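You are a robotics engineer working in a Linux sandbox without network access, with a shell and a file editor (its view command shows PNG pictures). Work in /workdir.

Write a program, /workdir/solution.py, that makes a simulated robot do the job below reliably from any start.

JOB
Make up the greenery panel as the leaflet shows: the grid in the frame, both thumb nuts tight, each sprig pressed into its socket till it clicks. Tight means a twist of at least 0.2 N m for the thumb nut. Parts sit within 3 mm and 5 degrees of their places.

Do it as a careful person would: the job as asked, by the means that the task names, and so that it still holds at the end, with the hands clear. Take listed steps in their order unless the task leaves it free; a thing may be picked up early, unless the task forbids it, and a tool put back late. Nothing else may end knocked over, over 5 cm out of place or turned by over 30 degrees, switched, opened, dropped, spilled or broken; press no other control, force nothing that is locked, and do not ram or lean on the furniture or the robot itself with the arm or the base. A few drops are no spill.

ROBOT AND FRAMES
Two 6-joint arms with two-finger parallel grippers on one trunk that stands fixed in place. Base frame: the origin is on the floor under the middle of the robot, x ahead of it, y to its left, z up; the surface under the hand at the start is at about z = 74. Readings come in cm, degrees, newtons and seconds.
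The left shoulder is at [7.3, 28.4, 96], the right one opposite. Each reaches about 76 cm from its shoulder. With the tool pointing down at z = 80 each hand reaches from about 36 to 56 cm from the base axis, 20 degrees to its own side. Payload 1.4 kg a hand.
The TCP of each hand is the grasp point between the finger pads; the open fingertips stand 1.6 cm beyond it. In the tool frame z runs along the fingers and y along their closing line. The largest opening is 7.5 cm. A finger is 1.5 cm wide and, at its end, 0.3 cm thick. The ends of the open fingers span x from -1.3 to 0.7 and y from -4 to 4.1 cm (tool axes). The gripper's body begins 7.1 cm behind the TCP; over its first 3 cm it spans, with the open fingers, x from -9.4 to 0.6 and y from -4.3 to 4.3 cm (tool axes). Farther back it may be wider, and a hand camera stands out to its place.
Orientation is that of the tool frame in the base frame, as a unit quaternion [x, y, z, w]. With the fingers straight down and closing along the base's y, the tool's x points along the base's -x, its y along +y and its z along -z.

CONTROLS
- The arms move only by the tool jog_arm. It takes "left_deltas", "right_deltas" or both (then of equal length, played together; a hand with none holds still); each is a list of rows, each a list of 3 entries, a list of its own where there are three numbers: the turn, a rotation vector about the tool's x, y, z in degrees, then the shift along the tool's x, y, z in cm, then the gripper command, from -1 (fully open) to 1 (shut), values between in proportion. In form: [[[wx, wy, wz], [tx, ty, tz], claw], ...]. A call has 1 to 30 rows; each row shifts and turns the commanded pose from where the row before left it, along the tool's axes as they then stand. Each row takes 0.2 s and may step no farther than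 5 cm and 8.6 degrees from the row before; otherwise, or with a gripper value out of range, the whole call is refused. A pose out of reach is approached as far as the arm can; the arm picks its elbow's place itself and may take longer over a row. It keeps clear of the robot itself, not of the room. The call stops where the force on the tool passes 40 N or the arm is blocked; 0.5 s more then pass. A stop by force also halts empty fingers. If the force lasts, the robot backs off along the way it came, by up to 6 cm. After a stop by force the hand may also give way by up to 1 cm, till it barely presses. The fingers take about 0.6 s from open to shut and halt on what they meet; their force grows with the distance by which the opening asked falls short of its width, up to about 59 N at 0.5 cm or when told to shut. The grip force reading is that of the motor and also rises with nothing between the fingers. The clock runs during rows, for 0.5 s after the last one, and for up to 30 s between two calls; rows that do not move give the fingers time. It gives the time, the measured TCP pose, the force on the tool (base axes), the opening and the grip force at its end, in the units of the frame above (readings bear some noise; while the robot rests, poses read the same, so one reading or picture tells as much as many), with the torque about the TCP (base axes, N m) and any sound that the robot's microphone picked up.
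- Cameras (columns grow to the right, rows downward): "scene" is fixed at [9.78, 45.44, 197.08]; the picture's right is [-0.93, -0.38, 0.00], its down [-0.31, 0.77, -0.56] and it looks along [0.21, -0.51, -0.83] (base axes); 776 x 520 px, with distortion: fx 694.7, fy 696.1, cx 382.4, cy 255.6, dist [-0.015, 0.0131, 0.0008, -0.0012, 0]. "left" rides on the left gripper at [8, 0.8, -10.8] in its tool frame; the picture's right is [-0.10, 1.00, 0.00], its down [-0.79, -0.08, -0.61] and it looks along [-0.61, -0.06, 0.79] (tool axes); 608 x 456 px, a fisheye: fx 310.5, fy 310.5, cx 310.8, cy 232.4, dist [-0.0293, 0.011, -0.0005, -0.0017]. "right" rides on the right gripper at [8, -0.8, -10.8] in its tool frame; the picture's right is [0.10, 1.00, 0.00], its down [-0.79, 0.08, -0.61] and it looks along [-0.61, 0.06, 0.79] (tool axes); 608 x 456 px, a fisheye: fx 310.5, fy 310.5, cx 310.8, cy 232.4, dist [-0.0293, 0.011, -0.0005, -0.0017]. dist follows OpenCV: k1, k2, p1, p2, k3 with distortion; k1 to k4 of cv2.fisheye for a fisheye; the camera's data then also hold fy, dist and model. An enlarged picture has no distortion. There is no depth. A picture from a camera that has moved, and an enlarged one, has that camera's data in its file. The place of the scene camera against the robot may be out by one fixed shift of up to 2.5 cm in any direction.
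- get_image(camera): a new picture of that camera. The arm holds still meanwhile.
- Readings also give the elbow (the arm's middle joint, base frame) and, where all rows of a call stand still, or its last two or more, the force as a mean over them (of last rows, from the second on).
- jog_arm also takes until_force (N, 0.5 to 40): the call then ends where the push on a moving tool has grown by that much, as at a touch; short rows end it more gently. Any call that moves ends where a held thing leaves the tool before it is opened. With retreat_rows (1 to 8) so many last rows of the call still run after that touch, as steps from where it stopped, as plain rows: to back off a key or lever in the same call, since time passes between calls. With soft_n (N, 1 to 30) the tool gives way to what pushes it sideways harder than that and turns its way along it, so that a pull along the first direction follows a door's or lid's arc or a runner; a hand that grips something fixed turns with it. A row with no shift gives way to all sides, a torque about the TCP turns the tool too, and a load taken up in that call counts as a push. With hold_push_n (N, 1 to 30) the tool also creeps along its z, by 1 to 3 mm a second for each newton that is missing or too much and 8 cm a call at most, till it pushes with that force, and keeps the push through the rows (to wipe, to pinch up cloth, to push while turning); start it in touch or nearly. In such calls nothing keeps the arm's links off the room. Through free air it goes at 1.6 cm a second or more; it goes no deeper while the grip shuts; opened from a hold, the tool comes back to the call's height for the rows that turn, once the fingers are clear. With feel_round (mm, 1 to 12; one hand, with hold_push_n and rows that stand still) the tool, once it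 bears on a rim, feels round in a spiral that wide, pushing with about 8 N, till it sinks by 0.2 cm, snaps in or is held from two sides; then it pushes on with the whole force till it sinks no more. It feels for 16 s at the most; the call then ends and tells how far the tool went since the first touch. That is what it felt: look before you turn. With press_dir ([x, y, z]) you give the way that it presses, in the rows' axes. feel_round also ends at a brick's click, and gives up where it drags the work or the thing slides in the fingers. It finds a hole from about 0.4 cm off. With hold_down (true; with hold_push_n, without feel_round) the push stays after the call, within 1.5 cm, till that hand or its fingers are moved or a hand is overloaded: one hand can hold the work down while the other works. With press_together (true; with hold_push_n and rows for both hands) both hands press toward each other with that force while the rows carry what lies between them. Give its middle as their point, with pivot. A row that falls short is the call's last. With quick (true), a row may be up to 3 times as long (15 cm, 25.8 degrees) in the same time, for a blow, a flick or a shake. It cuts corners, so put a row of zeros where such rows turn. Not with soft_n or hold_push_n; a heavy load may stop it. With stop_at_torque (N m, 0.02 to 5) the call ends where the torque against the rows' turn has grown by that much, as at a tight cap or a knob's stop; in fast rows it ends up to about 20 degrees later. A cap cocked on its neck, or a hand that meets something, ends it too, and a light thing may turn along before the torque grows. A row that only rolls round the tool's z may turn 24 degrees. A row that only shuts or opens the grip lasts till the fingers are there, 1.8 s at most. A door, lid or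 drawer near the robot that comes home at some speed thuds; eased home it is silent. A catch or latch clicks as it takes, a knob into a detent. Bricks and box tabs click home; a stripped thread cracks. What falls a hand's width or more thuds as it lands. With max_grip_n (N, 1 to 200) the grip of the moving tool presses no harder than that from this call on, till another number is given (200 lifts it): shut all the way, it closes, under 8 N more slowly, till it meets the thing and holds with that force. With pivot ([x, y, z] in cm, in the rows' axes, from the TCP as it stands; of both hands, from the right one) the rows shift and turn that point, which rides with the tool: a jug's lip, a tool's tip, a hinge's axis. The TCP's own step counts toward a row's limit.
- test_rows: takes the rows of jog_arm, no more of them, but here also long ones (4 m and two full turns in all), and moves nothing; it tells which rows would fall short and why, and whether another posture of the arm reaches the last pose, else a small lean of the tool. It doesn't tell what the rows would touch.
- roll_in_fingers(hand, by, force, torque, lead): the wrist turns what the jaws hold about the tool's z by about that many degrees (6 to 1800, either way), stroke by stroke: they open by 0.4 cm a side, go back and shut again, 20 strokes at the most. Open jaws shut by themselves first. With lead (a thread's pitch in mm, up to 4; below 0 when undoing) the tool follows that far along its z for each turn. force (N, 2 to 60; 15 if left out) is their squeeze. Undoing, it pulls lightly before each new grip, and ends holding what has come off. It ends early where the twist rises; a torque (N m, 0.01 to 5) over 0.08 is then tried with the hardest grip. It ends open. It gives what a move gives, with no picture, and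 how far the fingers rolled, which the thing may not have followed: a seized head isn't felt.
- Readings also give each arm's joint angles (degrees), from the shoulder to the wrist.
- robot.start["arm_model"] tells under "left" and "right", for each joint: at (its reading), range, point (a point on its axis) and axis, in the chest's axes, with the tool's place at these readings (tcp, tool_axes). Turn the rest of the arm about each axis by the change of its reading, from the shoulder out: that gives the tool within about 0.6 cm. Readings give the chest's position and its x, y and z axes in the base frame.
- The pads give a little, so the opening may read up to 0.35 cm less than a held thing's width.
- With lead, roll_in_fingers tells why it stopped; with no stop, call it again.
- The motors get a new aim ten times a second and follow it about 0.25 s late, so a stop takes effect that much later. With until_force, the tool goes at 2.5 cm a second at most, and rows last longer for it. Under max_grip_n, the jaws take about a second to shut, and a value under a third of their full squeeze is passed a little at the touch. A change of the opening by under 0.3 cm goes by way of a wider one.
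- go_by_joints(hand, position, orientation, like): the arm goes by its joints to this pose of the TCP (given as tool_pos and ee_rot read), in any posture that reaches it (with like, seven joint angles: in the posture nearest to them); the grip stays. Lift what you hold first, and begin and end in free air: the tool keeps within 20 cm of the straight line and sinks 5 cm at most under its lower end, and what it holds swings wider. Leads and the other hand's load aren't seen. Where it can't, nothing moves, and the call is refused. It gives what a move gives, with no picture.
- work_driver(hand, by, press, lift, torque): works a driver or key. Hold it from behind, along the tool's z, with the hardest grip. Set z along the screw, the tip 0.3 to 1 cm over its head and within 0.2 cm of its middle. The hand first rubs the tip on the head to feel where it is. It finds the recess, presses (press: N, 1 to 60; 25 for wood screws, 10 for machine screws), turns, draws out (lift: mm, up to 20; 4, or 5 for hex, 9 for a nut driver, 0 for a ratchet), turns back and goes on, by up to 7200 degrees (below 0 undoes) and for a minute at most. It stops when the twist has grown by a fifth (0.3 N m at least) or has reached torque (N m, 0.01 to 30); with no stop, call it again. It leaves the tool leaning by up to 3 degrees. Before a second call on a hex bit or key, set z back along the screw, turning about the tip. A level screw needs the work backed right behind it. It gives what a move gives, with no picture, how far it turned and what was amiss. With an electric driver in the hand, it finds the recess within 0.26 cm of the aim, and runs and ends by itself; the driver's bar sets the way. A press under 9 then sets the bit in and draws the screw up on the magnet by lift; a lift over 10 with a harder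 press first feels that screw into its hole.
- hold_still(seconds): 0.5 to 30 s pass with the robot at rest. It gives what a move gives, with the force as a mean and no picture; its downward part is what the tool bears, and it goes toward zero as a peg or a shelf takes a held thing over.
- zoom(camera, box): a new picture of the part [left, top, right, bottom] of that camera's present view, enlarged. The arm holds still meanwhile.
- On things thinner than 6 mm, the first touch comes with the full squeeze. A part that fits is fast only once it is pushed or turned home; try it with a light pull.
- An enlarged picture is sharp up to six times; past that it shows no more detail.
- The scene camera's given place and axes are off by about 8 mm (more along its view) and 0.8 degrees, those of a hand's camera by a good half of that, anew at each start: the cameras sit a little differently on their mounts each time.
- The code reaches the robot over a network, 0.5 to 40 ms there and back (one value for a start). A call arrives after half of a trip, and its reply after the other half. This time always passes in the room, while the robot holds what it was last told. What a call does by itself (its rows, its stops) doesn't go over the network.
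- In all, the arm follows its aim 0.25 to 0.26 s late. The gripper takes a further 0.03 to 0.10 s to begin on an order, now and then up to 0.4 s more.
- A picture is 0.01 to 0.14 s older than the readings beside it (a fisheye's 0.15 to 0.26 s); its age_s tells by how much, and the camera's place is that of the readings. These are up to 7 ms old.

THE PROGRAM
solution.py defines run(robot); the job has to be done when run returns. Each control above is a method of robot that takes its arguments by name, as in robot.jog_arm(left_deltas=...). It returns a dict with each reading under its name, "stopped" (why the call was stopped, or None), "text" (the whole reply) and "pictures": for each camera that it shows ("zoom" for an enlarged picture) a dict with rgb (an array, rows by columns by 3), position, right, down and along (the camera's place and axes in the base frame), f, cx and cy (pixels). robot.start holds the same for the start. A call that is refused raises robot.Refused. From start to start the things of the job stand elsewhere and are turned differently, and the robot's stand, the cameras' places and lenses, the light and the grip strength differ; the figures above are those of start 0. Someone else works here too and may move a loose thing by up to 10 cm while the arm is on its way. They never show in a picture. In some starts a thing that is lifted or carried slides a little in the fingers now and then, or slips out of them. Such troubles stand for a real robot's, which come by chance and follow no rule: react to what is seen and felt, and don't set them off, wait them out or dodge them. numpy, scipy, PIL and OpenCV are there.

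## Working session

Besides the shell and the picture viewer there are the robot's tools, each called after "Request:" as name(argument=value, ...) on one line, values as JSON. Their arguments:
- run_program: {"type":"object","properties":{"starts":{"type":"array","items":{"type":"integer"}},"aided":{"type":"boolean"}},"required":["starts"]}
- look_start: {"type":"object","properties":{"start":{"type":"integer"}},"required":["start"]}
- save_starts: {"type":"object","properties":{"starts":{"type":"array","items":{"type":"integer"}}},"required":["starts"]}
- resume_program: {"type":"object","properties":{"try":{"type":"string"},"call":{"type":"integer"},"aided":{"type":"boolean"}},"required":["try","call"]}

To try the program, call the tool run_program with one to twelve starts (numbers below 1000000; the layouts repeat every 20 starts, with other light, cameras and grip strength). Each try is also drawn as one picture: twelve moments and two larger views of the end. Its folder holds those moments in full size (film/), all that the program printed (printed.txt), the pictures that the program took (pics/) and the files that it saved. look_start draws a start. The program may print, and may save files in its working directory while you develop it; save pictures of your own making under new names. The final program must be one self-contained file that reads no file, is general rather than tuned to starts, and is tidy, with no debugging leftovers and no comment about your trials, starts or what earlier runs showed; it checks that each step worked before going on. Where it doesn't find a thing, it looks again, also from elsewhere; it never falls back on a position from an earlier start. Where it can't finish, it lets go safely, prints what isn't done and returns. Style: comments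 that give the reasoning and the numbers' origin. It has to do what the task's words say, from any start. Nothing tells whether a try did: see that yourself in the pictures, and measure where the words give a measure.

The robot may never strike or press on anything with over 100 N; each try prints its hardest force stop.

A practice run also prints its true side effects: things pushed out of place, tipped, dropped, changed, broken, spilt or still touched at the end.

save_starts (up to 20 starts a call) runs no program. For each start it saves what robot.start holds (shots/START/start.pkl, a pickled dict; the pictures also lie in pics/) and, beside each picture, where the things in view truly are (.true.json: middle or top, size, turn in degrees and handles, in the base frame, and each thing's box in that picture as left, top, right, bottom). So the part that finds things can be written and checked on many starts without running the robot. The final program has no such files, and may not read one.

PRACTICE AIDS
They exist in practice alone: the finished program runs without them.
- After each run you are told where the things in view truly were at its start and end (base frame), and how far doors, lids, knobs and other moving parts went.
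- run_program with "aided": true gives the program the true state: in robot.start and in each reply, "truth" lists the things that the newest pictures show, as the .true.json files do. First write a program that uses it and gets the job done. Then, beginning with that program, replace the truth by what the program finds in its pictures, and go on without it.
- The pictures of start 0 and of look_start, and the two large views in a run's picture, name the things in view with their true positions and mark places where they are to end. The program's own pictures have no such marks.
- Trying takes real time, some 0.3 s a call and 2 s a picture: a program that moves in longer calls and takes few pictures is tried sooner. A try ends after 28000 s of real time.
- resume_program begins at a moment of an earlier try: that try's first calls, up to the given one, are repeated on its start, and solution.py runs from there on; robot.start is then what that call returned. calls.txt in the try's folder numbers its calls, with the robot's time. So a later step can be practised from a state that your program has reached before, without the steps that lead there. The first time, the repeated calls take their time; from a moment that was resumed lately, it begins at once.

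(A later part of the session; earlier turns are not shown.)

```bash
cd /workdir && cat src/70_world.py src/80_cell.py
```

```text
# ---------------------------------------------------------------------------
# Finding the loose parts, and what stands in the hands' way
# ---------------------------------------------------------------------------

WORK_LOW, WORK_HIGH = (10, -85), (85, 70)      # corners of the part of the table that is searched
LIKELY, CERTAIN = 0.55, 0.75                   # values of head_scores


class Thing:
    """A nut or a sprig. centre is the middle of its head; axis points from its foot to there."""

    def __init__(self, kind, centre):
        self.kind, self.centre, self.axis = kind, np.asarray(centre, float), UP
        self.fitted = False

    @property
    def T(self):
        return pose(swing(UP, self.axis), self.centre)

    def balls(self):
        """Middles and radii of balls that hold it: the head, and the foot unless that is under it."""
        foot = [(self.centre - (self.kind.height - 0.7) * self.axis, 0.8)] if self.axis[2] < 0.9 else []
        return [(self.centre, self.kind.radius)] + foot


def circle(count, radius):
    angles = np.arange(count) * 360 / count
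    return radius * np.column_stack([cosd(angles), sind(angles)])


def head_scores(pics, kind, points):
    """How well a head of this kind at each point agrees with the pictures (1 at best).

    A head is a disc of its colour and size with no more of that colour round it. A corner of
    something large in the same colour reaches about 0.6.
    """
    total, weights = np.zeros(len(points)), np.zeros(len(points))
    disc = np.vstack([circle(4, 0.35), circle(12, 0.75)]) * (kind.radius - 0.1)
    halo = circle(14, kind.radius + 0.7)
    for pic in pics:
        T = pic.T
        uv, distance = pic.project(points), norm(points - T[:3, 3])
        steepness = (T[2, 3] - points[:, 2]) / distance
        k = np.flatnonzero(pic.sees(uv) & (steepness > 0.35))
        scale = pic.focal[0] / distance[k, None, None]
        inner, outer = (np.float32(uv[k, None] + ring * scale) for ring in (disc, halo))
        own = pic.mask(kind.colour)
        # A green stem or another sprig in front of the head tells nothing either way.
        known = 1 - np.max([pic.mask(name) for name in ("yellow", "boxwood") if name != kind.colour], 0)
        filled = sample(own, inner).mean(1) / np.maximum(sample(known, inner).mean(1), 0.5)
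        weight = sample(pic.clear, outer).mean(1) ** 4 * steepness[k] ** 2
        total[k] += weight * (np.minimum(filled, 1) - sample(own, outer).mean(1))
        weights[k] += weight
    return total / (weights + 0.02)


def find_heads(pics, kind, low=WORK_LOW, high=WORK_HIGH, planted=()):
    """(score, place) of everything that looks like a head of this kind, the best first."""
    xs, ys = (np.arange(a, b, 0.5) for a, b in zip(low, high))
    # A nut may lie in the frame or on its rim, though that is less likely. A toppled sprig's head
    # is lower than a standing one's, and one that has fallen on planted sprigs is higher.
    levels = np.array([0, FRAME_FLOOR, FRAME_RIM] if kind == NUT else [0, -1.3, 1.8, 3.4])
    points = lattice(xs, ys, TABLE + kind.height + levels)
    scores, possible = np.zeros(len(points)), points[:, 2] < TABLE + SPRIG_HEIGHT + 1
    for sprig in planted:
        possible |= norm(points - sprig.centre) < 5.5
    scores[possible] = head_scores(pics, kind, points[possible])
    scores = scores.reshape(len(xs), len(ys), -1) - 0.04 * levels * (kind == NUT)
    peaks = np.flatnonzero((scores == ndimage.maximum_filter(scores, 11)) & (scores > 0.4))
    return sorted(zip(scores.flat[peaks], points[peaks]), key=lambda found: -found[0])


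DIRECTIONS = np.concatenate([np.insert(circle(int(90 * sind(tilt)) + 1, sind(tilt)), 2, cosd(tilt), 1)
                             for tilt in range(0, 181, 4)])


def stem_scores(pics, kind, centre):
    """How well a sprig's axis in each of DIRECTIONS agrees with the pictures.

    Each picture gives up to 0.5 where it shows the stem, down to -0.5 where it shows none,
    and 0 where the stem would be hidden.
    """
    total, along = np.zeros(len(DIRECTIONS)), np.linspace(0.15, STEM_LENGTH - 0.15, 5)[:, None] - SPRIG_HEIGHT
    spine = centre + along * DIRECTIONS[:, None]
    for pic in pics:
        eye, mask = pic.T[:3, 3] - centre, pic.mask("stem")
        across = np.cross(DIRECTIONS, eye)[:, None]
        green = [sample(mask, pic.project(spine + d * unit(across))) for d in (-0.6, -0.12, 0.12, 0.6)]
        beyond = sample(mask, pic.project(centre - (SPRIG_HEIGHT + 0.45) * DIRECTIONS[:, None]))
        own_eye = np.stack([norm(across), 0 * norm(across), DIRECTIONS[:, None] @ eye], -1)
        shown = Stem(kind).shows(along * UP, own_eye) & pic.sees(pic.project(spine))
        end_on = unit(own_eye)[..., 2] > cosd(40)     # then the collar lies behind it, as green as itself
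        apart = np.where(end_on, 0.5, 1 - (green[0] + green[3] + beyond) / 2)
        total += np.mean(shown * np.minimum((green[1] + green[2]) / 2 - 0.5, apart / 2), 1)
    return total


def fit_stem(pics, kind, centre, scores):
    """The best of the fits that start from the most likely of DIRECTIONS, 12 degrees apart."""
    fits, untried = [], scores.copy()
    for _ in range(8):
        axis = DIRECTIONS[untried.argmax()]
        untried[DIRECTIONS @ axis > cosd(12)] = -np.inf
        fits.append(fit_near(pics, Stem(kind), pose(swing(UP, axis), centre), (8, 0), 0.12, 0.12, (0.5, 0.3, 0.2, 0.12)))
    return max(fits, key=lambda fit: fit.count * fit.support + 30 * scores[DIRECTIONS @ fit.T[:3, 2] > cosd(7)].max())


class Room:
    """A height map of all that must not be touched, apart from the nuts and sprigs.

    A place is free where some picture shows the table behind it; above 2 cm, wood counts
    as free too, as the frame and the sprig holder are no higher. Other work is taken to be
    5.5 cm high. Pale things beyond the frame are leaflets on stands that slope at 60 degrees.
    """
    ORIGIN, CELL = np.array([-10.0, -95.0, TABLE]), 0.5
    SHAPE = (220, 350, 60)

    def __init__(self, pics, things, frame):
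        cells = self.ORIGIN + self.CELL * lattice(range(self.SHAPE[0]), range(self.SHAPE[1]), [0])
        cells = cells.reshape(*self.SHAPE[:2], 3)
        height, solid, unseen = np.zeros(self.SHAPE[:2]), True, False
        for level, top in ((0.7, 2.0), (2.3, 3.8), (3.8, 5.5)):
            free, seen, pale = np.zeros((3,) + self.SHAPE[:2])
            for pic in pics:
                uv = pic.project(cells + level * UP)
                sees = sample(self.bare(pic, things), uv) > 0.99
                ground = pic.mask("table") + (level > FRAME_RIM) * pic.mask("wood")
                free += sees * (sample(cv2.morphologyEx(ground, cv2.MORPH_CLOSE, np.ones((5, 5))), uv) > 0.7)
                pale += sees * sample(pic.mask("white"), uv)
                seen += sees
            solid &= ndimage.binary_opening((free <= 0.15 * seen) & (seen > 0), iterations=1)
            unseen |= seen == 0
            height[solid] = top
            if level < FRAME_RIM:
                table, paper = (ndimage.binary_opening(votes > 0.6 * seen, iterations=3) for votes in (free, pale))
        in_frame = apply(inv(frame), cells)
        away = frame[:3, 1] * np.sign(frame[:3, 1] @ frame[:3, 3])
        depth = (cells - frame[:3, 3]) @ away
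        height[depth < np.percentile(depth[table], 0.5) + 0.7] = 0      # the floor before the table's edge
        for end in np.round(10 * frame[1::-1, :2].T).astype(int):       # a wall goes on behind a sprig
            line = cv2.line(np.zeros((21, 21), np.uint8), (10 - end).tolist(), (10 + end).tolist(), 1)
            closed = ndimage.grey_closing(height, footprint=line)
            height = np.where(unseen & (closed > FRAME_RIM), closed, height)
        beyond = (height > 0) & (depth > FRAME_OUTER[1] + 4)
        stand = ndimage.binary_fill_holes(ndimage.binary_propagation(paper & beyond, mask=beyond)).astype(np.float32)
        slope = [sample(stand, self.index(cells - run * away)[..., 1::-1]) for run in np.arange(0, 16, self.CELL)]
        height = np.where(stand, np.cumprod(slope, 0).sum(0) * self.CELL * np.tan(np.radians(60)), height)
        height[np.all(np.abs(in_frame[..., :2]) < np.add(FRAME_OUTER, 0.2), -1)] = FRAME_RIM
        height[np.all(np.abs(in_frame[..., :2]) < FRAME_INNER, -1)] = 0
        height[np.all((cells[..., :2] > PLATE_LOW) & (cells[..., :2] < PLATE_HIGH), -1)] = PLATE_TOP - TABLE
        self.height, self.cells = height, cells
        self.elbow_room = ndimage.distance_transform_edt(ndimage.binary_closing(table, iterations=3)
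                                                         & (height == 0)) * self.CELL
        filled = np.arange(self.SHAPE[2])[:, None, None] * self.CELL <= height - 0.01
        self.distances = (self.cells_to(filled) - self.cells_to(~filled) - 0.5) * self.CELL
        self.skyline = (TABLE + ndimage.maximum_filter(height, 7)).astype(np.float32)

    @staticmethod
    def cells_to(layers):
        """Each cell's distance from the nearest marked one; layer by layer it takes little memory."""
        level = np.array([np.minimum(cv2.distanceTransform(np.uint8(~layer), cv2.DIST_L2, 0), 999) ** 2
                          for layer in layers])
        z = np.arange(len(layers), dtype=np.float32)[:, None, None]
        return np.dstack([np.sqrt((level + (z - k) ** 2).min(0)) for k in z])

    @staticmethod
    def bare(pic, things):
        """Where the picture shows neither the hand nor one of the things."""
        bare = pic.clear.copy()
        for thing in things:
            radius = (thing.kind.radius + 0.9) * pic.focal[0] / norm(thing.centre - pic.T[:3, 3])
            cv2.circle(bare, tuple(pic.project(thing.centre).astype(int).tolist()), int(radius) + 2, 0, -1)
        return bare

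    def index(self, points):
        return (points - self.ORIGIN) / self.CELL

    def distance(self, points):
        return ndimage.map_coordinates(self.distances, np.moveaxis(self.index(points), -1, 0), order=1, mode="nearest")

    def top(self, points):
        """The greatest height within 1.5 cm of each point."""
        return sample(self.skyline, self.index(points)[..., 1::-1])


def hand_points(hand, gap):
    """Points on the hand's surface in the tool frame, and the room to be left round each."""
    rows = []
    for side in (1, -1):
        corners = finger_corners(side, gap)
        for a, b, count in ((0, 8, 9), (2, 4, 7), (4, 6, 4), (2, 8, 6)):
            rows += [(*p, 0.0) for face in (0, 1) for p in np.linspace(corners[a + face], corners[b + face], count)]
    rows += [(*p, 0.8) for p in lattice(np.linspace(-11.2, 0.6, 5), np.linspace(-4.6, 4.6, 4), [-6.6, -10.2])]
    rows += [(*p, 5.0) for p in lattice([-4.4], [0], [-16, -20, -24])]                   # the wrist's motors
    rows += [(x, -0.8 * SIDE[hand], -12.8, r) for x, r in ((3, 1.0), (6, 1.0), (9, 2.4))]   # the camera on its rod
    return np.array(rows)[:, :3], np.array(rows)[:, 3]


# ---------------------------------------------------------------------------
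# The work cell: looking round, choosing grips and travelling
# ---------------------------------------------------------------------------

# Where the hands look from: azimuth, radius, height, heading and lean, for the right arm; the
# left one mirrors them. The far ones pass over the leaflets. The last is the place of rest.
LOOKOUTS = [(50, 22, 96, -20, 0), (45, 36, 104, 25, 25), (20, 36, 104, -30, 20), (0, 22, 96, 25, 0),
            (-15, 37, 104, 20, 28), (-40, 34, 104, -10, 15), (-35, 22, 96, -15, 0)]
HEADINGS = np.arange(-180.0, 180.0, 10.0)


class Cell:
    def __init__(self, robot):
        self.robot = robot
        self.arms = [Arm(robot, hand) for hand in SIDE]
        self.calibration = Calibration(self.arms)
        self.frame = self.grid = self.loose_grid = self.room = self.busy = None
        self.things, self.sockets, self.blocked, self.tours = [], [], [], 0

    @property
    def planted(self):
        return [thing for thing in self.things if thing.fitted and thing.kind != NUT]

    # -- Looking round ------------------------------------------------------

    def lookout(self, arm, azimuth, radius, z, heading, lean):
        return arm.station(SIDE[arm.hand] * azimuth, radius, z, SIDE[arm.hand] * heading, lean)

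    def tour(self, arm):
        """A picture from each lookout. The hand is turned a little differently on each tour."""
        pics, self.tours = [], self.tours + 1
        for azimuth, radius, z, heading, lean in LOOKOUTS:
            goal = self.lookout(arm, azimuth, radius, z, heading + 20 * sind(50 * max(self.tours - 2, 0)), lean)
            arm.follow(arm.reachable(arm.sweep(arm.T, goal)), 4.5, 8.5)
            arm.pause()
            pics.append(arm.look())
        return pics

    def survey(self):
        """Look over the table, calibrate cameras and arms, and note where everything stands."""
        pics, self.calibration = [], Calibration(self.arms)
        for arm in sorted(self.arms, key=lambda arm: abs(arm.T[1, 3])):     # the one in the middle makes way
            own = self.tour(arm)
            arm.errors.mount_at_tips = find_mount(arm.hand, own)
            pics += own
        self.grid, self.frame = (self.find_panel(pics, shape) for shape in (Grid, Frame))
        self.calibration.solve()
        self.calibration = Calibration(self.arms)      # once more, now that the cameras are known better
        for panel, pic in itertools.product((self.grid, self.frame), pics):
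            self.sight(pic, panel)
        self.calibration.solve()
        self.things = [Thing(kind, place) for kind in (NUT, *PLANTING)
                       for score, place in find_heads(pics, kind)[:kind.count] if score > LIKELY]
        log_heads(pics)
        self.room, self.loose_grid = Room(pics, self.things, self.frame.T), self.grid.T

    def find_panel(self, pics, shape):
        fits = [(pic, fit_panel(pic, shape, match_from_above(pic, shape, TABLE))) for pic in pics]
        fits = [(pic, fit) for pic, fit in fits if fit]
        if not fits:
            raise Trouble(f"the {shape.__name__.lower()} is nowhere to be seen")
        panel = Panel(shape, max((fit for _, fit in fits), key=lambda fit: fit.count * fit.support).T, TABLE)
        for pic, fit in fits:
            if norm(fit.T[:3, 3] - panel.T[:3, 3]) < 6:
                self.sight(pic, panel, fit.T @ flat_pose(0, 0, 180 * (fit.T[:3, 0] @ panel.T[:3, 0] < 0), 0))
        return panel

    def sight(self, pic, panel, guess=None):
        guess = panel.T if guess is None else guess
        fit = fit_panel(pic, panel.shape, guess, (0.8, 0.5, 0.3, 0.2)) or fit_panel(pic, panel.shape, guess)
        if fit:
            self.calibration.add(pic, panel, fit)
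        return fit

    def calibrate(self, pics, panel):
        for pic in pics:
            fit = self.sight(pic, panel)
            log('study', fit and fit.support, fit and fit.x)
            if fit:
                self.calibration.solve()

    def views(self, arm, target, distance, count, leans=(-15, 0, 15, 30, 45)):
        """Pictures of a point from count sides, as different as the arm can manage."""
        arm.set_gap(FULL_GAP)
        R = hand_axes(*lattice(HEADINGS, leans).T)
        for away in distance * np.array([1, 1.25, 1.5]):     # from farther off, a far point has more sides in reach
            # The fingers hide the picture's lower half, so the point is put 18 degrees above its middle.
            poses = pose(R, target - R @ apply(arm.errors.mount(), away * np.array([0, -sind(18), cosd(18)])))
            cost = self.cost(arm, raised(poses, -2), FULL_GAP) + 5 * self.hidden(arm, poses, target)
            poses = poses[cost < min(cost.min() + 1, 10)]
            if len(poses) >= 6:
                break
        novelty = -norm((poses - arm.T)[:, :3, :3]).sum(1)
        for taken in range(count if len(poses) else 0):
            T = poses[novelty.argmax()]
            novelty = np.minimum(norm((poses - T)[:, :3, :3]) @ [1, 0, 2], novelty if taken else np.inf)
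            self.travel(arm, T)
            yield arm.look()

    def hidden(self, arm, poses, target):
        """For each pose, whether something stands between the hand's camera and the target."""
        line = np.linspace(poses[..., :3, :] @ arm.errors.mount()[:, 3], target, 20)[:-3]
        hidden = self.room.distance(line) < 0.3
        for thing in self.things:
            if norm(thing.centre - target) > 1:
                hidden |= norm(line - thing.centre) < thing.kind.radius + 0.8
        return hidden.any(0)

    def look_round(self):
        """New pictures of the whole table from both arms."""
        pics = []
        for arm in self.arms:
            arm.set_gap(FULL_GAP)
            self.travel(arm, self.lookout(arm, *LOOKOUTS[0]))
            pics += self.tour(arm)
        return pics

    # -- Choosing poses and travelling --------------------------------------

    def clearance(self, arm, poses, gap, ignore=None):
        """The least distance between the hand and anything else, for each pose."""
        points, room = hand_points(arm.hand, gap)
        points = apply(poses, points)
        distance = np.minimum(self.room.distance(points), points[..., 2] - TABLE + 0.4)
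        for centre, radius in sum((thing.balls() for thing in self.things if thing is not ignore), self.sockets):
            offset = points - centre
            offset[..., 2] = np.maximum(offset[..., 2], 0)     # the hand comes and goes from above
            distance = np.minimum(distance, norm(offset) - radius)
        return (distance - room).min(-1)

    def cost(self, arm, poses, gap, ignore=None):
        """0 for a pose that is easy to reach and well clear of all things; about 10 where it would touch."""
        margin = arm.margin(poses)
        cost, able = np.full(margin.shape, np.inf), margin > 0
        if able.any():
            lack = np.maximum(1.0 - self.clearance(arm, poses[able], gap, ignore), 0)
            cost[able] = 10 * lack ** 2 + 30 * np.maximum(lack - 1, 0) + 4 * np.maximum(1 - margin[able] / 15, 0) ** 2
        for T in self.blocked:     # these poses have failed before
            cost += 10 * np.maximum(1 - norm(norm((poses - T) * [1, 1, 1, 0.1])), 0)
        return cost

    def travel(self, arm, goal, load=None):
        """Go to the goal, with the other arm out of the way; load holds points of what is carried."""
        if self.busy not in (None, arm):
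            self.rest(self.busy)
        self.busy = arm
        for _ in range(2):         # an arm that only fell short may get there from a little farther in
            stopped = arm.follow(self.route(arm, goal, load), 4.0)["stopped"] or arm.pause()["stopped"]
            if not stopped and arm.is_at(goal):
                return
            log('SHORT', goal[:3, 3], arm.T[:3, 3], arm.q, inverse(arm.hand, goal))
            arm.shy()
            if stopped:
                break
        self.blocked.append(goal)
        raise Trouble(f"the {arm.hand} hand did not get to its place")

    def route(self, arm, goal, load):
        """Poses that lead up, 1.5 cm or more over all that stands on the way, and down to the goal."""
        start = arm.T
        path = np.concatenate([[start], arm.sweep(start, goal), [goal]])
        points, room = hand_points(arm.hand, arm.gap)
        for spread in (5, 1, 1, 1, 1):     # keeping within reach moves the hand over other things
            at = apply(path, points)
            lift = (np.maximum(self.skyline(at, room) - at[..., 2], -0.5 - self.room.distance(at)) + room).max(1)
            if load is not None:
                at = apply(path, load)
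                lift = np.maximum(lift, (self.skyline(at, 0.5) - at[..., 2]).max(1))
            path[:, 2, 3] = np.maximum(path[:, 2, 3], ndimage.maximum_filter1d(path[:, 2, 3] + lift + 1.5, spread))
            path = arm.reachable(path)
        rise, fall = np.minimum((path[[0, -1]] - [start, goal])[:, 2, 3], 3)
        log_path(self, arm, path)
        return [raised(start, rise), *path, *(raised(goal, share * fall) for share in (1, 0.5, 0.2, 0))]

    def skyline(self, points, room):
        """The height of whatever stands near each point."""
        tops = self.room.top(points)
        for thing in self.things:
            for centre, radius in thing.balls():
                tops = np.maximum(tops, (norm(points[..., :2] - centre[:2]) < radius + room + 2) * (centre[2] + radius))
        return np.maximum(tops, TABLE + STUD_TOP)

    def rest(self, arm):
        self.travel(arm, self.lookout(arm, *LOOKOUTS[-1]))
        self.busy = None
```

```bash
cd /workdir && cat dev/lg.sh; awk '/== yellow sprig 4/{f=1} /== purple sprig 2/{f=0} f' runs/042_start108/log.txt | cut -c1-190 | grep -v '^ *inhand' | head -150
```

```text
#!/bin/bash
# lg.sh run start [from-pattern]: compact log
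f=$(printf "/workdir/runs/%03d_start%s/log.txt" $1 $2)
awk '/^  #/{sub(/ +#/,"");sub(/ look/,"L");sub(/ zoom/,"Z");p=p" #"$0;next}{print $0 p;p=""}' $f | tr -s ' '
== yellow sprig 4 852.2 1011.1
  #642 look
  #643 zoom
  #646 look
  #647 zoom
stem 0.71 0.71 [0. 0. 1.]
located yellow sprig [ 64.48 -43.03  77.66] [0. 0. 1.] 0.75
plan 0.5 right [ 0.59 -0.    0.81]
  #651 zoom
take 0.65 [ 0.02 -0.02  0.03]
  #654 zoom
take 0.43 [-0.03 -0.02  0.  ]
gap 4.17 [-0.13 -0.12  0.24]
  #657 zoom
DROP [ 6.45  1.32 11.83]
  NOTE 659 heard: thud
TROUBLE dropped on purpose
== yellow sprig 4 852.2 1043.4
  #667 look
  #670 look
  #673 look
  #676 look
perch 0.59 [ 0.05  0.24 -0.13 -0.08  0.14  0.02]
study 0.59 [ 0.04  0.06 -0.26  0.1   0.06  0.07]
study 0.71 [-0.25 -0.16  0.54  0.14  0.06 -0.09]
study 0.69 [-0.06  0.16 -0.12  0.05 -0.    0.01]
study 0.62 [ 0.04 -0.16  0.08 -0.07 -0.03  0.  ]
  #679 look
  #680 zoom
  #683 look
  #684 zoom
MOVED [ 48.5  -11.96  77.85] [ 57.5  -22.46  77.85]
plan 6.85 right [ 0.34 -0.    0.94]
  #687 look
  #688 zoom
  #691 look
  #692 zoom
  #700 look
  #703 look
  #706 look
  #709 look
  #712 look
  #715 look
  #718 look
  #725 look
  #728 look
  #731 look
  #734 look
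  #737 look
  #740 look
  #743 look
plan 0.0 right [ 0.47 -0.    0.88]
  #746 look
  #747 zoom
  #750 look
  #751 zoom
stem -0.45 0.7 [ 0.04  0.05 -1.  ]
stem fit 51 0.59 [ 0.02 -0.06 -1.  ] [-0.11  0.03  0.  ]
  #754 look
  #755 zoom
  #758 look
  #759 zoom
stem -0.45 1.14 [ 0.04  0.05 -1.  ]
stem fit 88 0.52 [ 0.02  0.02 -1.  ] [ 0.07  0.07 -0.06]
located yellow sprig [ 32.48 -18.29  75.62] [ 0.02  0.02 -1.  ] 0.52
plan 11.07 right [ 0.5  -0.   -0.87]
  #763 zoom
take 0.68 [ 0.01 -0.12  0.01]
  #766 zoom
take 0.67 [-0.06 -0.05  0.01]
gap 4.1 [-0.29 -0.06  0.25]
  #769 zoom
lay 19.48 [38.    5.   76.17] [ 0.75 -0.63 -0.17]
FELT [0.05 0.05 0.05] [-0.8, 0.5, 0.8] False
  #792 look
  #793 zoom
  #797 look
  #798 zoom
stem -0.21 0.79 [ 0.76 -0.64  0.1 ]
stem fit 62 0.79 [ 0.77 -0.64 -0.01] [-0.06 -0.03  0.  ]
  #801 look
  #802 zoom
  #805 look
  #806 zoom
stem -0.45 1.62 [ 0.76 -0.64  0.1 ]
stem fit 143 0.76 [ 0.78 -0.63  0.01] [ 0.   -0.01  0.06]
located yellow sprig [38.15  5.11 76.15] [ 0.78 -0.63  0.01] 0.76
plan 7.61 right [ 0.91 -0.    0.41]
  #810 zoom
take 0.69 [-0.   -0.04  0.01]
  #812 zoom
take 0.71 [ 0.01 -0.07  0.01]
gap 4.06 [-0.38 -0.16  0.33]
  #815 zoom
 OTHER 54 0.98 1.82
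  #818 zoom
 socket 28 0.41 [-0.06  0.11 -0.01]
 sunk [ 0.07  0.03 -0.89] [1.0, -1.9, 1.8]
 press [ 0.04 -0.03 -0.1 ] [0.1  0.01 0.19] 63 [-1.1, -0.7, 0.3] True 2
checkpoint 6 call 837
== purple sprig 1 1118.5 1259.6
  #841 look
  #842 zoom
  #845 look
  #846 zoom
stem 0.11 0.15 [-0.21 -0.03  0.98]
located purple sprig [ 43.77 -54.96  77.78] [0. 0. 1.] 0.94
plan 0.0 right [ 0.47 -0.    0.88]
  #850 zoom
take 0.63 [ 0.07  0.14 -0.06]
  #855 zoom
take 0.46 [0.   0.01 0.  ]
gap 4.08 [-0.22 -0.16  0.4 ]
  #858 zoom
 OTHER 22 0.81 6.17
DROP [-6.97 -1.52 11.82]
TROUBLE dropped on purpose
== purple sprig 1 1118.5 1299.0
  #868 look
  #871 look
  #874 look
  #877 look
perch 0.59 [ 0.09 -0.2   0.23 -0.05 -0.01  0.02]
study 0.5 [ 0.08 -0.12  0.11 -0.02  0.04  0.02]
study 0.72 [-0.23 -0.03  0.27  0.05 -0.01 -0.11]
study 0.6 [-0.01 -0.07 -0.14 -0.01 -0.04 -0.01]
study 0.6 [ 0.18 -0.2   0.06  0.02  0.01  0.02]
  #880 look
  #881 zoom
  #885 look
  #886 zoom
MOVED [ 51.02 -25.1   77.85] [ 53.52 -25.1   76.55]
plan 40.75 right [ 0.35 -0.71  0.61]
  #889 look
  #890 zoom
  #893 look
  #894 zoom
stem -0.45 0.05 [-0.05 -0.4   0.91]
stem fit 0 0.0 [-0.21 -0.42  0.88] [0. 0. 0.]
  #897 look
  #898 zoom
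  #901 look
  #902 zoom
stem -0.45 0.05 [-0.05 -0.4   0.91]
stem fit 0 0.0 [-0.05 -0.4   0.91] [0. 0. 0.]
located purple sprig [ 53.33 -24.71  76.85] [-0.05 -0.4   0.91] 0.63
plan 22.24 right [-0.27  0.5   0.82]
  #906 zoom
take 0.59 [ 0.17 -0.07  0.01]
FELT [0.05 0.06 0.09] [-2.0, -1.0, 1.0] False
```

```bash
cd /workdir && dev/lg.sh 42 108 | awk '/== purple sprig 1/{f=1} /== boxwood sprig 1/{f=0} f'  | cut -c1-190 | grep -v '^ *inhand' | grep -v '^study' | tail -n +18 | head -110; cat runs/042_start108/printed.txt | tail -20; ls runs/042_start108
```

```text
stem fit 0 0.0 [-0.05 -0.4 0.91] [0. 0. 0.]
located purple sprig [ 53.33 -24.71 76.85] [-0.05 -0.4 0.91] 0.63
plan 22.24 right [-0.27 0.5 0.82]
take 0.59 [ 0.17 -0.07 0.01] #906Z
FELT [0.05 0.06 0.09] [-2.0, -1.0, 1.0] False
take 0.57 [ 0.05 -0.02 -0.01] #908Z
FELT [0.09 0.02 0.06] [0.5, 0.6, -0.3] False
gap 4.37 [-0.02 -0.12 0.92]
 NOTE 911 heard: pop
 OTHER 10 0.91 69.15
lay 11.24 [35.61 4.2 76.33] [ 0.42 -0.73 0.54]
 NOTE 913 heard: pop
SHORT [35.62 3.76 79.6 ] [35.88 2.67 78.84] [ 45.38 38.6 98.42 21.94 73.79 -33.18] [ 44.1 38.12 98.47 21.65 69.93 -30.08]
FELT [-0.12 -0.07 0.03] [-0.3, -0.1, 0.7] False
MOVED [35.72 4.3 75.82] [35.72 1.8 76.55] #933L #934Z #937L #938Z
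speed [-0. 0.02 0. ] [35.82 2.08 76.17] #942L #944L
plan 0.54 right [ 0.59 -0. 0.81]
stem -0.45 0.89 [ 0. 0. -1.] #947L #948Z #952L #953Z
stem fit 62 0.63 [-0.02 -0. -1. ] [-0.05 -0.04 0.09]
stem -0.45 1.28 [ 0. 0. -1.] #956L #957Z #960L #961Z
stem fit 107 0.64 [-0.01 -0.01 -1. ] [-0. -0.06 0.1 ]
located purple sprig [36.15 1.5 75.55] [-0.01 -0.01 -1. ] 0.64
plan 11.36 right [ 0.5 -0. -0.87]
take 0.65 [-0.21 0.07 0.01] #965Z
take 0.6 [-0.09 0.09 0.01] #969Z
gap 4.15 [-0.25 -0.08 0.3 ]
lay 22.18 [38. 5. 76.17] [ 0.75 -0.63 -0.17]
FELT [-0.05 0.01 0. ] [0.0, -0.8, 1.3] False
stem -0.45 0.97 [ 0.76 -0.64 0.1 ] #995L #996Z #1000L #1001Z
stem fit 65 0.77 [ 0.78 -0.63 0.01] [0.02 0.06 0.03]
stem -0.45 1.48 [ 0.72 -0.69 0.1 ] #1004L #1005Z #1008L #1009Z
stem fit 126 0.65 [ 0.75 -0.66 0.01] [-0.03 -0.01 0.05]
located purple sprig [37.51 4.84 76.13] [ 0.75 -0.66 0.01] 0.65
plan 7.78 right [ 0.98 -0. 0.21]
take 0.78 [-0.01 -0.02 0. ] #1013Z
take 0.81 [-0.02 0.04 -0.01] #1015Z
gap 4.1 [-0.33 -0.01 0.27]
lay 10.11 [35.53 7.08 76.33] [-0.64 0.54 0.54]
FELT [-0. 0.05 0.07] [0.2, -0.3, 0.8] False
stem -0.45 0.84 [-0.42 0.41 0.81] #1036L #1037Z #1040L #1041Z
stem fit 21 0.27 [-0.38 0.35 0.85] [ 0.03 -0.03 0. ]
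stem -0.35 0.84 [-0.58 0.54 0.62] #1044L #1045Z #1048L #1049Z
stem fit 82 0.73 [-0.63 0.55 0.55] [ 0. -0.01 -0.08]
located purple sprig [35.61 7.21 76.27] [-0.63 0.55 0.54] 0.73
plan 0.0 right [ 0.47 -0. 0.88]
take 0.86 [-0.08 -0.02 0. ] #1053Z
take 0.87 [ 0.06 -0.09 0. ] #1057Z
gap 4.17 [-0.22 -0.01 0.27]
 OTHER 20 0.61 0.53
 socket 64 0.65 [-0.08 0.08 -0. ]
 sunk [ 0.05 -0.02 -0.86] [2.4, -0.6, -0.4]
 press [ 0. 0.04 -0.08] [-0.01 -0.14 0.01] 28 [1.6, -0.5, 1.3] True 3
SECURE yellow sprig [ 49.13 -24.99 79.26] 2.62
take 0.5 [-0.05 0.05 0.03] #1083Z
take 0.33 [-0.01 0. 0.03] #1088Z
gap 4.18 [-0.18 0.13 0.24]
 press [-0.02 0.11 -0.18] [-0.43 0.12 0.48] 60 [-2.7, -2.0, 1.3] True 2
SECURED True True
SECURE yellow sprig [ 43.5 -14.55 79.21] 2.0
take 0.45 [-0.05 -0.01 0.01] #1096Z
take 0.48 [-0.01 0.02 0.05] #1100Z
gap 4.06 [-0.46 -0. 0.23]
 press [ 0.04 -0.13 -0.4 ] [ 0.07 -0.96 -0.13] 60 [-3.8, 0.2, 18.5] False 16
 RIGHTED False
 press [-0.03 -0.04 -0.59] [ 0.11 -0.56 -0.24] 60 [-10.0, -0.3, 17.1] False 9
SECURED True False
SECURE yellow sprig [ 49.4 -11.38 79.22] 4.27
take 0.53 [-0.01 -0. 0.04] #1135Z
take 0.35 [-0. -0.02 -0.02] #1140Z
gap 4.35 [-0.25 -0.02 0.31]
 press [ 0.04 -0.11 -0.51] [-0.39 -0.68 -0.23] 60 [-1.9, 3.9, 18.9] False 22
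SECURED True False
SECURE white sprig [ 49.45 -18.22 79.09] 4.46
take 0.8 [0.05 0.03 0.07] #1169Z
take 0.34 [-0. -0.04 -0.01] #1171Z
gap 4.4 [-0.32 -0.1 0.28]
 press [-0.06 0.05 -0.43] [-0.27 -0.6 0.01] 52 [-14.1, -4.7, 19.4] False 16
SECURED True False
SECURE purple sprig [ 55.16 -14.79 79.24] 6.0
take 0.89 [ 0.1 -0.07 0.05] #1194Z
take 0.82 [-0.06 -0.02 -0.04] #1196Z
gap 4.17 [-0.26 0.02 0.24]
 press [-0.05 0.05 -0.48] [ 0.06 -0.04 -0.12] 28 [-5.6, -2.0, 20.3] False 10
SECURED True False
checkpoint 5 call 1212
== purple sprig 2 1118.5 1711.4
perch 0.55 [-0.07 -0.48 0.12 0.14 -0.01 -0.03] #1216L #1219L #1222L #1225L
stem -0.1 0.25 [ 0.11 -0.17 0.98] #1228L #1229Z #1233L #1234Z
located purple sprig [ 47.76 -40.11 78.16] [0. 0. 1.] 0.88
plan 0.02 right [ 0.47 -0. 0.88]
take 0.88 [-0.04 0.11 0.02] #1238Z
take 0.88 [-0.07 0.04 -0.02] #1240Z
gap 4.18 [-0.29 -0.03 0.22]
DROP [-4.56 -4.24 11.85]
TROUBLE dropped on purpose
== purple sprig 2 1118.5 1768.6
perch 0.55 [ 0.19 -0.12 -0.11 0.04 -0.1 -0.04] #1254L #1257L #1260L #1263L
MOVED [ 53.89 -22.64 77.85] [ 55.89 -25.64 76.55] #1266L #1267Z #1270L #1271Z
plan 15.42 right [-0.1 -0.26 0.96]
stem -0.45 0.31 [ 0.36 -0.53 0.77] #1274L #1275Z #1278L #1279Z
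located purple sprig [ 55.51 -25.46 77.47] [0. 0. 1.] 0.69
plan 9.94 right [0.45 0.26 0.85]
take 0.69 [ 0.06 -0.09 -0.04] #1283Z
FELT [0.74 0.06 0.29] [-2.1, 0.3, 4.3] False
stem -0.25 0.58 [ 0.6 -0.51 0.62] #1289L #1290Z #1294L #1295Z
stem fit 32 0.67 [ 0.57 -0.53 0.63] [ 0. 0.02 -0.03]
stem -0.75 0.71 [ 0.55 -0.56 0.62] #1298L #1299Z #1302L #1303Z
stem fit 72 0.49 [ 0.58 -0.55 0.61] [0.06 0.01 0.02]
located purple sprig [ 55.63 -25.55 77.31] [ 0.58 -0.55 0.61] 0.49
plan 8.39 right [ 0.51 -0.5 0.7 ]
yellow sprig 4: dropped on purpose
purple sprig 1: dropped on purpose
purple sprig 2: dropped on purpose
boxwood sprig 1: dropped on purpose
boxwood sprig 3: dropped on purpose
boxwood sprig 3: the boxwood sprig does not click
boxwood sprig 4: dropped on purpose
The panel is made up.
calls.txt
cp0.pkl
cp1.pkl
cp10.pkl
cp11.pkl
cp12.pkl
cp13.pkl
cp14.pkl
cp2.pkl
cp3.pkl
cp4.pkl
cp5.pkl
cp6.pkl
cp7.pkl
cp8.pkl
cp9.pkl
film
film.png
log.txt
p
pics
printed.txt
room.pkl
solution.py
trace.txt
```

```bash
cd /workdir && dev/lg.sh 42 110 | awk '/== yellow sprig 4/{f=1} f'  | cut -c1-230 | grep -v '^ *inhand' | grep -v '^study' | head -70; cat src/20_parts.py
```

```text
== yellow sprig 4 386.8 860.0
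stem -0.05 0.44 [-0.15 0.44 0.88] #544L #545Z #548L #549Z
stem fit 26 0.58 [-0.02 0.67 0.74] [-0.01 -0.03 -0.02]
stem -0.55 0.48 [-0.15 0.44 0.88] #552L #553Z #557L #558Z
stem fit 46 0.59 [0.01 0.71 0.7 ] [-0.02 0.03 0.06]
located yellow sprig [ 50.45 -24.76 76.89] [0.01 0.71 0.7 ] 0.59
plan 1.44 right [ 0.69 -0. 0.72]
take 0.7 [ 0.05 -0.09 -0.01] #562Z
take 0.61 [ 0.07 -0.1 -0.02] #564Z
gap 4.09 [-0.26 0.08 0.16]
DROP [ 7.74 0.04 11.66]
TROUBLE dropped on purpose
== yellow sprig 4 386.8 908.6
perch 0.59 [ 0.3 -0.1 0.36 -0.02 0.07 0.06] #577L #580L #583L #586L
MOVED [49.04 0.32 77.85] [46.54 3.32 81.25] #589L #590Z #593L #594Z
plan 0.0 right [ 0.47 -0. 0.88]
MOVED [46.54 3.32 81.25] [53.04 3.82 76.55] #597L #598Z #601L #602Z
plan 15.6 right [ 0.3 -0.5 0.81]
stem -0.35 0.05 [-0.1 -0.09 0.99] #605L #606Z #609L #610Z
stem -1.05 0.04 [-0.27 -0.38 0.88] #613L #614Z #617L #618Z
located yellow sprig [51.96 3.23 77.2 ] [0. 0. 1.] 0.44
plan 9.75 right [ 0.41 -0.5 0.76]
take 0.33 [-0.04 0. 0.01] #622Z
plan 19.48 right [ 0.27 -0.5 0.82] #626L #627Z #630L #631Z #639L #642L #645L #648L #651L #654L #657L #664L #667L #670L #673L #676L #679L #682L
MOVED [52.5 3.5 76.55] [52. -9.5 81.25] #685L #686Z #689L #690Z
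plan 2.28 right [0.57 0.26 0.78]
plan 10.0 left [0.45 0.26 0.85] #693L #694Z #697L #698Z #705L #708L #711L #714L #717L #720L #723L #730L #733L #736L #739L #742L #745L #748L
plan 16.54 left [ 0.69 -0. 0.72] #766L #767Z #770L #771Z #776L #779L #782L #785L #788L #791L #794L #801L #804L #807L #810L #813L #816L #819L
plan 16.54 left [ 0.69 -0. 0.72] #824L #825Z #828L #829Z #834L #837L #840L #843L #846L #849L #852L #859L #862L #865L #868L #871L #874L #877L
TROUBLE a yellow sprig could not be gripped
== yellow sprig 4 1257.5 1281.7
perch 0.57 [ 0.25 0.1 -0.06 0.07 0.01 -0.05] #883L #886L #889L #892L
stem -0.55 0.82 [ 0.89 0.27 -0.37] #895L #896Z #899L #900Z
stem fit 51 0.65 [ 0.87 0.23 -0.43] [-0.13 0.03 -0.02]
stem -1.25 1.75 [ 0.87 0.21 -0.44] #903L #904Z #907L #908Z
stem fit 122 0.66 [ 0.86 0.25 -0.45] [-0.11 0.08 -0.01]
located yellow sprig [52.14 3.37 76.97] [ 0.86 0.25 -0.45] 0.66
plan 20.07 right [ 0.78 0.26 -0.57]
plan 17.15 right [ 0.81 -0. -0.59] #925L #926Z #929L #930Z #937L #940L #943L #946L #949L #952L #955L #962L #965L #968L #971L #974L #977L #980L
plan 17.15 right [ 0.81 -0. -0.59] #983L #984Z #987L #988Z #995L #998L #1001L #1004L #1007L #1010L #1013L #1020L #1023L #1026L #1029L #1032L #1035L #1038L
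plan 17.15 right [ 0.81 -0. -0.59] #1041L #1042Z #1045L #1046Z #1053L #1056L #1059L #1062L #1065L #1068L #1071L #1078L #1081L #1084L #1087L #1090L #1093L #1096L
stem -0.55 0.05 [-0.3 -0.17 0.94] #1099L #1100Z #1103L #1104Z
stem fit 0 0.0 [-0.3 -0.17 0.94] [0. 0. 0.]
stem -1.15 0.05 [-0.3 -0.17 0.94] #1107L #1108Z #1111L #1112Z
located yellow sprig [51.78 2.92 77.5 ] [0. 0. 1.] 0.34
plan 14.81 right [ 0.45 -0.26 0.85]
stem -0.55 0.05 [-0.33 -0.1 0.94] #1115L #1116Z #1119L #1120Z
stem fit 0 0.0 [-0.33 -0.1 0.94] [0. 0. 0.]
stem -0.75 0.05 [-0.33 -0.1 0.94] #1123L #1124Z #1127L #1128Z
located yellow sprig [52.17 3.45 77.1 ] [0. 0. 1.] 0.34
plan 17.75 right [ 0.22 -0.71 0.67]
stem -0.65 0.05 [-0.39 -0.1 0.91] #1131L #1132Z #1135L #1136Z
ABORT #1139L #1140Z
# ---------------------------------------------------------------------------
# The parts. Sizes were measured in enlarged pictures; each origin is the
# middle of the part's underside, with x along its long side.
# ---------------------------------------------------------------------------

TABLE = 74.0                       # height of the work surface, as the task gives it

FRAME_OUTER = (14.5, 9.78)         # half length and half width
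FRAME_INNER = (13.0, 8.26)
FRAME_RIM, FRAME_FLOOR = 2.08, 0.9  # heights of the rim and of the back board

PITCH, ROW = 6.8, 5.89             # the sockets form equilateral triangles
GRID_BORDER = (12.6, 7.9)          # middle lines of the outer bars
BAR = 0.31                         # width and height of a bar
SOCKET_RADIUS, SOCKET_TOP = 0.65, 1.77
STUD_X = 11.22                     # the eyes and the studs lie on the long middle line
STUD_RADIUS, STUD_TOP = 0.29, 2.7
EYE_RADIUS, EYE_TOP = 0.85, 0.8
NECK_RADIUS = 0.76                 # of a nut
STEM_RADIUS, STEM_LENGTH = 0.28, 1.2
COLLAR_RADIUS, COLLAR_LENGTH = 0.63, 1.0
SPRIG_HEIGHT = 3.85                # from the stem's tip to the middle of the head
SPRIG_REST = 57                    # its tilt when it lies on its head and the stem's tip
FLATNESS = np.array([1, 1, 0.83])  # a head is a flattened ball

# Nuts and sprigs have their origin in the middle of the head and z pointing away from the foot.
# Each kind: its colour, how many there are, the head's radius, and its middle over the foot.
Kind = namedtuple("Kind", "name colour count radius height")
NUT = Kind("thumb nut", "yellow", 2, 1.25, 1.4)
WHITE = Kind("white sprig", "white", 1, 2.17, SPRIG_HEIGHT)
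YELLOW = Kind("yellow sprig", "yellow", 4, 2.35, SPRIG_HEIGHT)
PURPLE = Kind("purple sprig", "purple", 2, 2.17, SPRIG_HEIGHT)
BOXWOOD = Kind("boxwood sprig", "boxwood", 4, 2.25, SPRIG_HEIGHT)

# The leaflet's steps 4 to 7 with the sockets of its view from above. The pattern is the
# same after half a turn, so it does not matter which way round the grid lies.
PLANTING = {
    WHITE: [(0, 0)],
    YELLOW: [(PITCH, 0), (-PITCH, 0), (PITCH / 2, ROW), (-PITCH / 2, -ROW)],
    PURPLE: [(-PITCH / 2, ROW), (PITCH / 2, -ROW)],
    BOXWOOD: [(1.5 * PITCH, ROW), (1.5 * PITCH, -ROW), (-1.5 * PITCH, ROW), (-1.5 * PITCH, -ROW)],
}
SOCKETS = np.array([socket for sockets in PLANTING.values() for socket in sockets], float)
```

```bash
cd /workdir && dev/lg.sh 42 108 | awk '/== purple sprig 2/{f=1} f'  | cut -c1-150 | grep -v '^ *inhand' | grep -v '^study' | grep -v '^stem' | tail -n +14 | head -120; grep -n "pop\|thud" runs/042_start108/log.txt
```

```text
located purple sprig [ 55.51 -25.46 77.47] [0. 0. 1.] 0.69
plan 9.94 right [0.45 0.26 0.85]
take 0.69 [ 0.06 -0.09 -0.04] #1283Z
FELT [0.74 0.06 0.29] [-2.1, 0.3, 4.3] False
located purple sprig [ 55.63 -25.55 77.31] [ 0.58 -0.55 0.61] 0.49
plan 8.39 right [ 0.51 -0.5 0.7 ]
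take 0.92 [-0.07 0.03 -0.01] #1307Z
FELT [-0.07 0.05 -0.17] [-3.7, 0.3, -0.3] False
take 0.83 [0.01 0.06 0. ] #1309Z
FELT [ 0.03 -0.07 -0.13] [0.2, 0.2, 1.0] False
gap 4.35 [-0.19 -0.09 0.23]
 socket 55 0.61 [-0.17 0.13 -0. ]
 sunk [ 0.09 0.01 -0.92] [-0.2, 0.1, 1.3]
 press [-0.01 -0.02 -0.06] [-0.1 -0.2 -0.07] 35 [1.4, 0.1, 0.1] True 2
checkpoint 4 call 1331
== boxwood sprig 1 1118.5 1877.8
located boxwood sprig [ 28.52 -51.28 77.75] [0. 0. 1.] 0.92
plan 0.0 right [ 0.47 -0. 0.88]
take 0.87 [0.03 0.01 0.01] #1345Z
take 0.68 [0. 0.03 0.01] #1348Z
gap 4.17 [-0.23 0. 0.22]
DROP [-0.52 3.93 11.68]
TROUBLE dropped on purpose
== boxwood sprig 1 1118.5 1918.1
perch 0.5 [-0.85 0.24 -0.02 -0.11 0.14 0.07] #1361L #1364L #1368L #1371L
MOVED [ 45.79 -18.66 77.85] [ 47.29 -15.16 81.25] #1374L #1375Z #1378L #1379Z
plan 12.14 right [0.51 0.5 0.7 ]
located boxwood sprig [ 47.34 -14.98 81.04] [-0.1 -0.1 -0.99] 0.62
plan 20.93 right [-0.35 0.71 -0.61]
take 0.65 [-0.01 0.04 0.02] #1401Z
FELT [ 0.07 -0.08 0. ] [-2.1, -0.6, 0.5] False
take 0.42 [0.11 0.19 0.06] #1403Z
FELT [0.09 0.05 0.06] [-2.0, 0.5, 0.3] False
gap 4.45 [ 0.15 -0.19 0.96]
 OTHER 23 0.88 69.87
lay 11.19 [35.61 4.2 76.33] [ 0.42 -0.73 0.54]
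FELT [-0.02 -0.09 -0.18] [0.3, 0.8, 0.9] False
located boxwood sprig [35.91 4.48 76.27] [ 0.51 -0.67 0.54] 0.51
plan 0.5 right [ 0.59 -0. 0.81]
take 0.88 [ 0.03 -0.05 0.02] #1442Z
take 0.8 [-0.03 0.03 0.01] #1444Z
gap 4.15 [-0.39 -0.1 0.28]
 socket 57 0.58 [ 0.07 -0.13 0. ]
 sunk [ 0.02 -0.03 -0.87] [-1.9, 0.5, 0.5]
 press [-0. -0. -0.02] [-0.03 -0.2 -0.04] 35 [-2.2, -0.2, 5.2] True 3
checkpoint 3 call 1465
== boxwood sprig 2 1118.5 2069.9
located boxwood sprig [ 35.44 -52.26 77.88] [0. 0. 1.] 0.94
plan 0.0 right [ 0.47 -0. 0.88]
take 0.88 [ 0.07 0.06 -0.02] #1478Z
take 0.87 [ 0.07 0.08 -0.06] #1480Z
gap 4.08 [-0.25 -0.03 0.22]
 socket 65 0.66 [-0.03 -0.07 -0. ]
 sunk [ 0.01 -0.01 -0.94] [-0.5, 0.8, 1.4]
 press [-0.01 -0.05 0.04] [ 0. 0.04 -0.03] 27 [-2.4, 0.0, 7.1] True 2
checkpoint 2 call 1503
== boxwood sprig 3 1118.5 2115.6
located boxwood sprig [ 60.3 -55.38 77.76] [0. 0. 1.] 0.93
plan 0.5 right [ 0.59 -0. 0.81]
take 0.92 [-0. 0.01 0.01] #1516Z
take 0.88 [-0.08 0.04 -0.05] #1519Z
gap 4.15 [-0.25 -0.02 0.3 ]
DROP [-1.14 1.3 11.79]
TROUBLE dropped on purpose
== boxwood sprig 3 1118.5 2151.5
perch 0.56 [ 0.17 -0.01 -0.04 0.02 0.01 -0.03] #1535L #1538L #1542L #1545L
MOVED [ 48.53 -19.35 77.85] [51.53 -9.35 81.25] #1548L #1549Z #1552L #1553Z
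plan 0.0 right [ 0.47 -0. 0.88]
MOVED [51.53 -9.35 81.25] [ 47.03 -21.85 81.25] #1556L #1557Z #1560L #1561Z
plan 8.24 right [ 0.41 -0.5 0.76]
located boxwood sprig [ 47.28 -21.7 81.09] [0. 0. 1.] 0.95
plan 12.06 right [ 0.41 -0.5 0.76]
take 0.8 [ 0.03 -0.07 0.03] #1574Z
FELT [-0.23 0. -0.12] [-1.3, 0.1, 0.9] False
take 0.53 [0.03 0.16 0.01] #1576Z
FELT [ 0.17 -0.01 0.06] [-0.1, -1.4, 1.3] False
gap 4.11 [-0.18 -0.08 0.24]
 socket 74 0.76 [-0.04 -0.01 0. ]
 sunk [ 0.12 -0.01 -0.92] [1.3, 1.8, 0.0]
 press [ 0.02 -0.04 -0.07] [-0.36 -0.08 -0.06] 25 [-9.7, -5.2, 19.5] False 5
 RIGHTED False
 press [-0.01 -0.07 -0.1 ] [-0.46 -0.22 0.15] 25 [-12.5, -8.3, 22.2] False 4
 socket 70 0.71 [-0.17 -0.06 -0. ]
 sunk [ 0.08 0. -0.93] [-0.9, -1.2, 1.2]
 press [-0.02 0.01 -0.01] [-0.36 -0.38 0.07] 23 [-10.3, -6.7, 20.2] False 5
 RIGHTED False
 press [-0.01 -0.06 -0.04] [-0.28 -0.2 0.03] 23 [-10.0, -5.7, 20.2] False 4
TROUBLE the boxwood sprig does not click
lay 11.94 [31.53 1.08 76.33] [-0.64 0.54 0.54]
FELT [-0.01 0.03 -0.04] [-1.8, -3.7, 1.2] False
== boxwood sprig 3 1118.5 2299.7
perch 0.57 [-0.35 0.09 0.47 -0.08 -0.06 0.07] #1658L #1662L #1665L #1668L
located boxwood sprig [31.62 0.45 76.26] [-0.76 0.36 0.54] 0.86
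plan 1.0 right [ 0.69 -0. 0.72]
take 0.94 [-0.05 0.02 0.02] #1688Z
take 0.92 [0.05 0.03 0.01] #1690Z
gap 4.08 [-0.33 -0.02 0.18]
 socket 72 0.89 [-0.07 0. -0.01]
 sunk [ 0. -0.01 -0.9 ] [-1.8, -1.8, 0.4]
 press [0.03 0.01 0.02] [ 0.04 -0.13 0.01] 43 [-1.6, -0.2, 4.2] True 3
checkpoint 1 call 1712
== boxwood sprig 4 1118.5 2379.6
located boxwood sprig [ 59.63 -36.36 75.8 ] [ 0.59 0.36 -0.72] 0.89
plan 16.3 right [ 0.3 0.26 -0.92]
take 0.85 [-0.09 0.17 0.05] #1733Z
FELT [ 0.16 0.02 -0.04] [0.6, -0.4, 1.3] False
take 0.58 [0.01 0.02 0.03] #1735Z
FELT [ 0.02 0.07 -0.26] [3.0, -1.6, 1.6] False
gap 4.35 [-0.28 -0.03 0.1 ]
lay 25.68 [34. 3. 76.17] [-0.35 0.6 -0.72]
FELT [ 0.04 0.03 -0. ] [-0.4, -0.1, 0.0] False
located boxwood sprig [31.52 2.9 75.91] [ 0.44 0.54 -0.71] 0.79
plan 8.16 left [ 0.98 -0. -0.21]
located boxwood sprig [31.73 2.78 75.82] [ 0.45 0.54 -0.71] 0.54
plan 8.16 left [ 0.98 -0. -0.21]
take 0.91 [-0.06 0.11 0.01] #1806Z
take 0.87 [0.01 0.01 0.01] #1808Z
gap 4.08 [-0.25 0.11 0.28]
lay 13.91 [38.39 2.2 76.33] [-0.42 -0.73 0.54]
FELT [-0.1 0.03 -0.09] [-0.3, 0.7, 0.5] False
333:  NOTE 659 heard: thud
480:  NOTE 911 heard: pop
486:  NOTE 913 heard: pop
```

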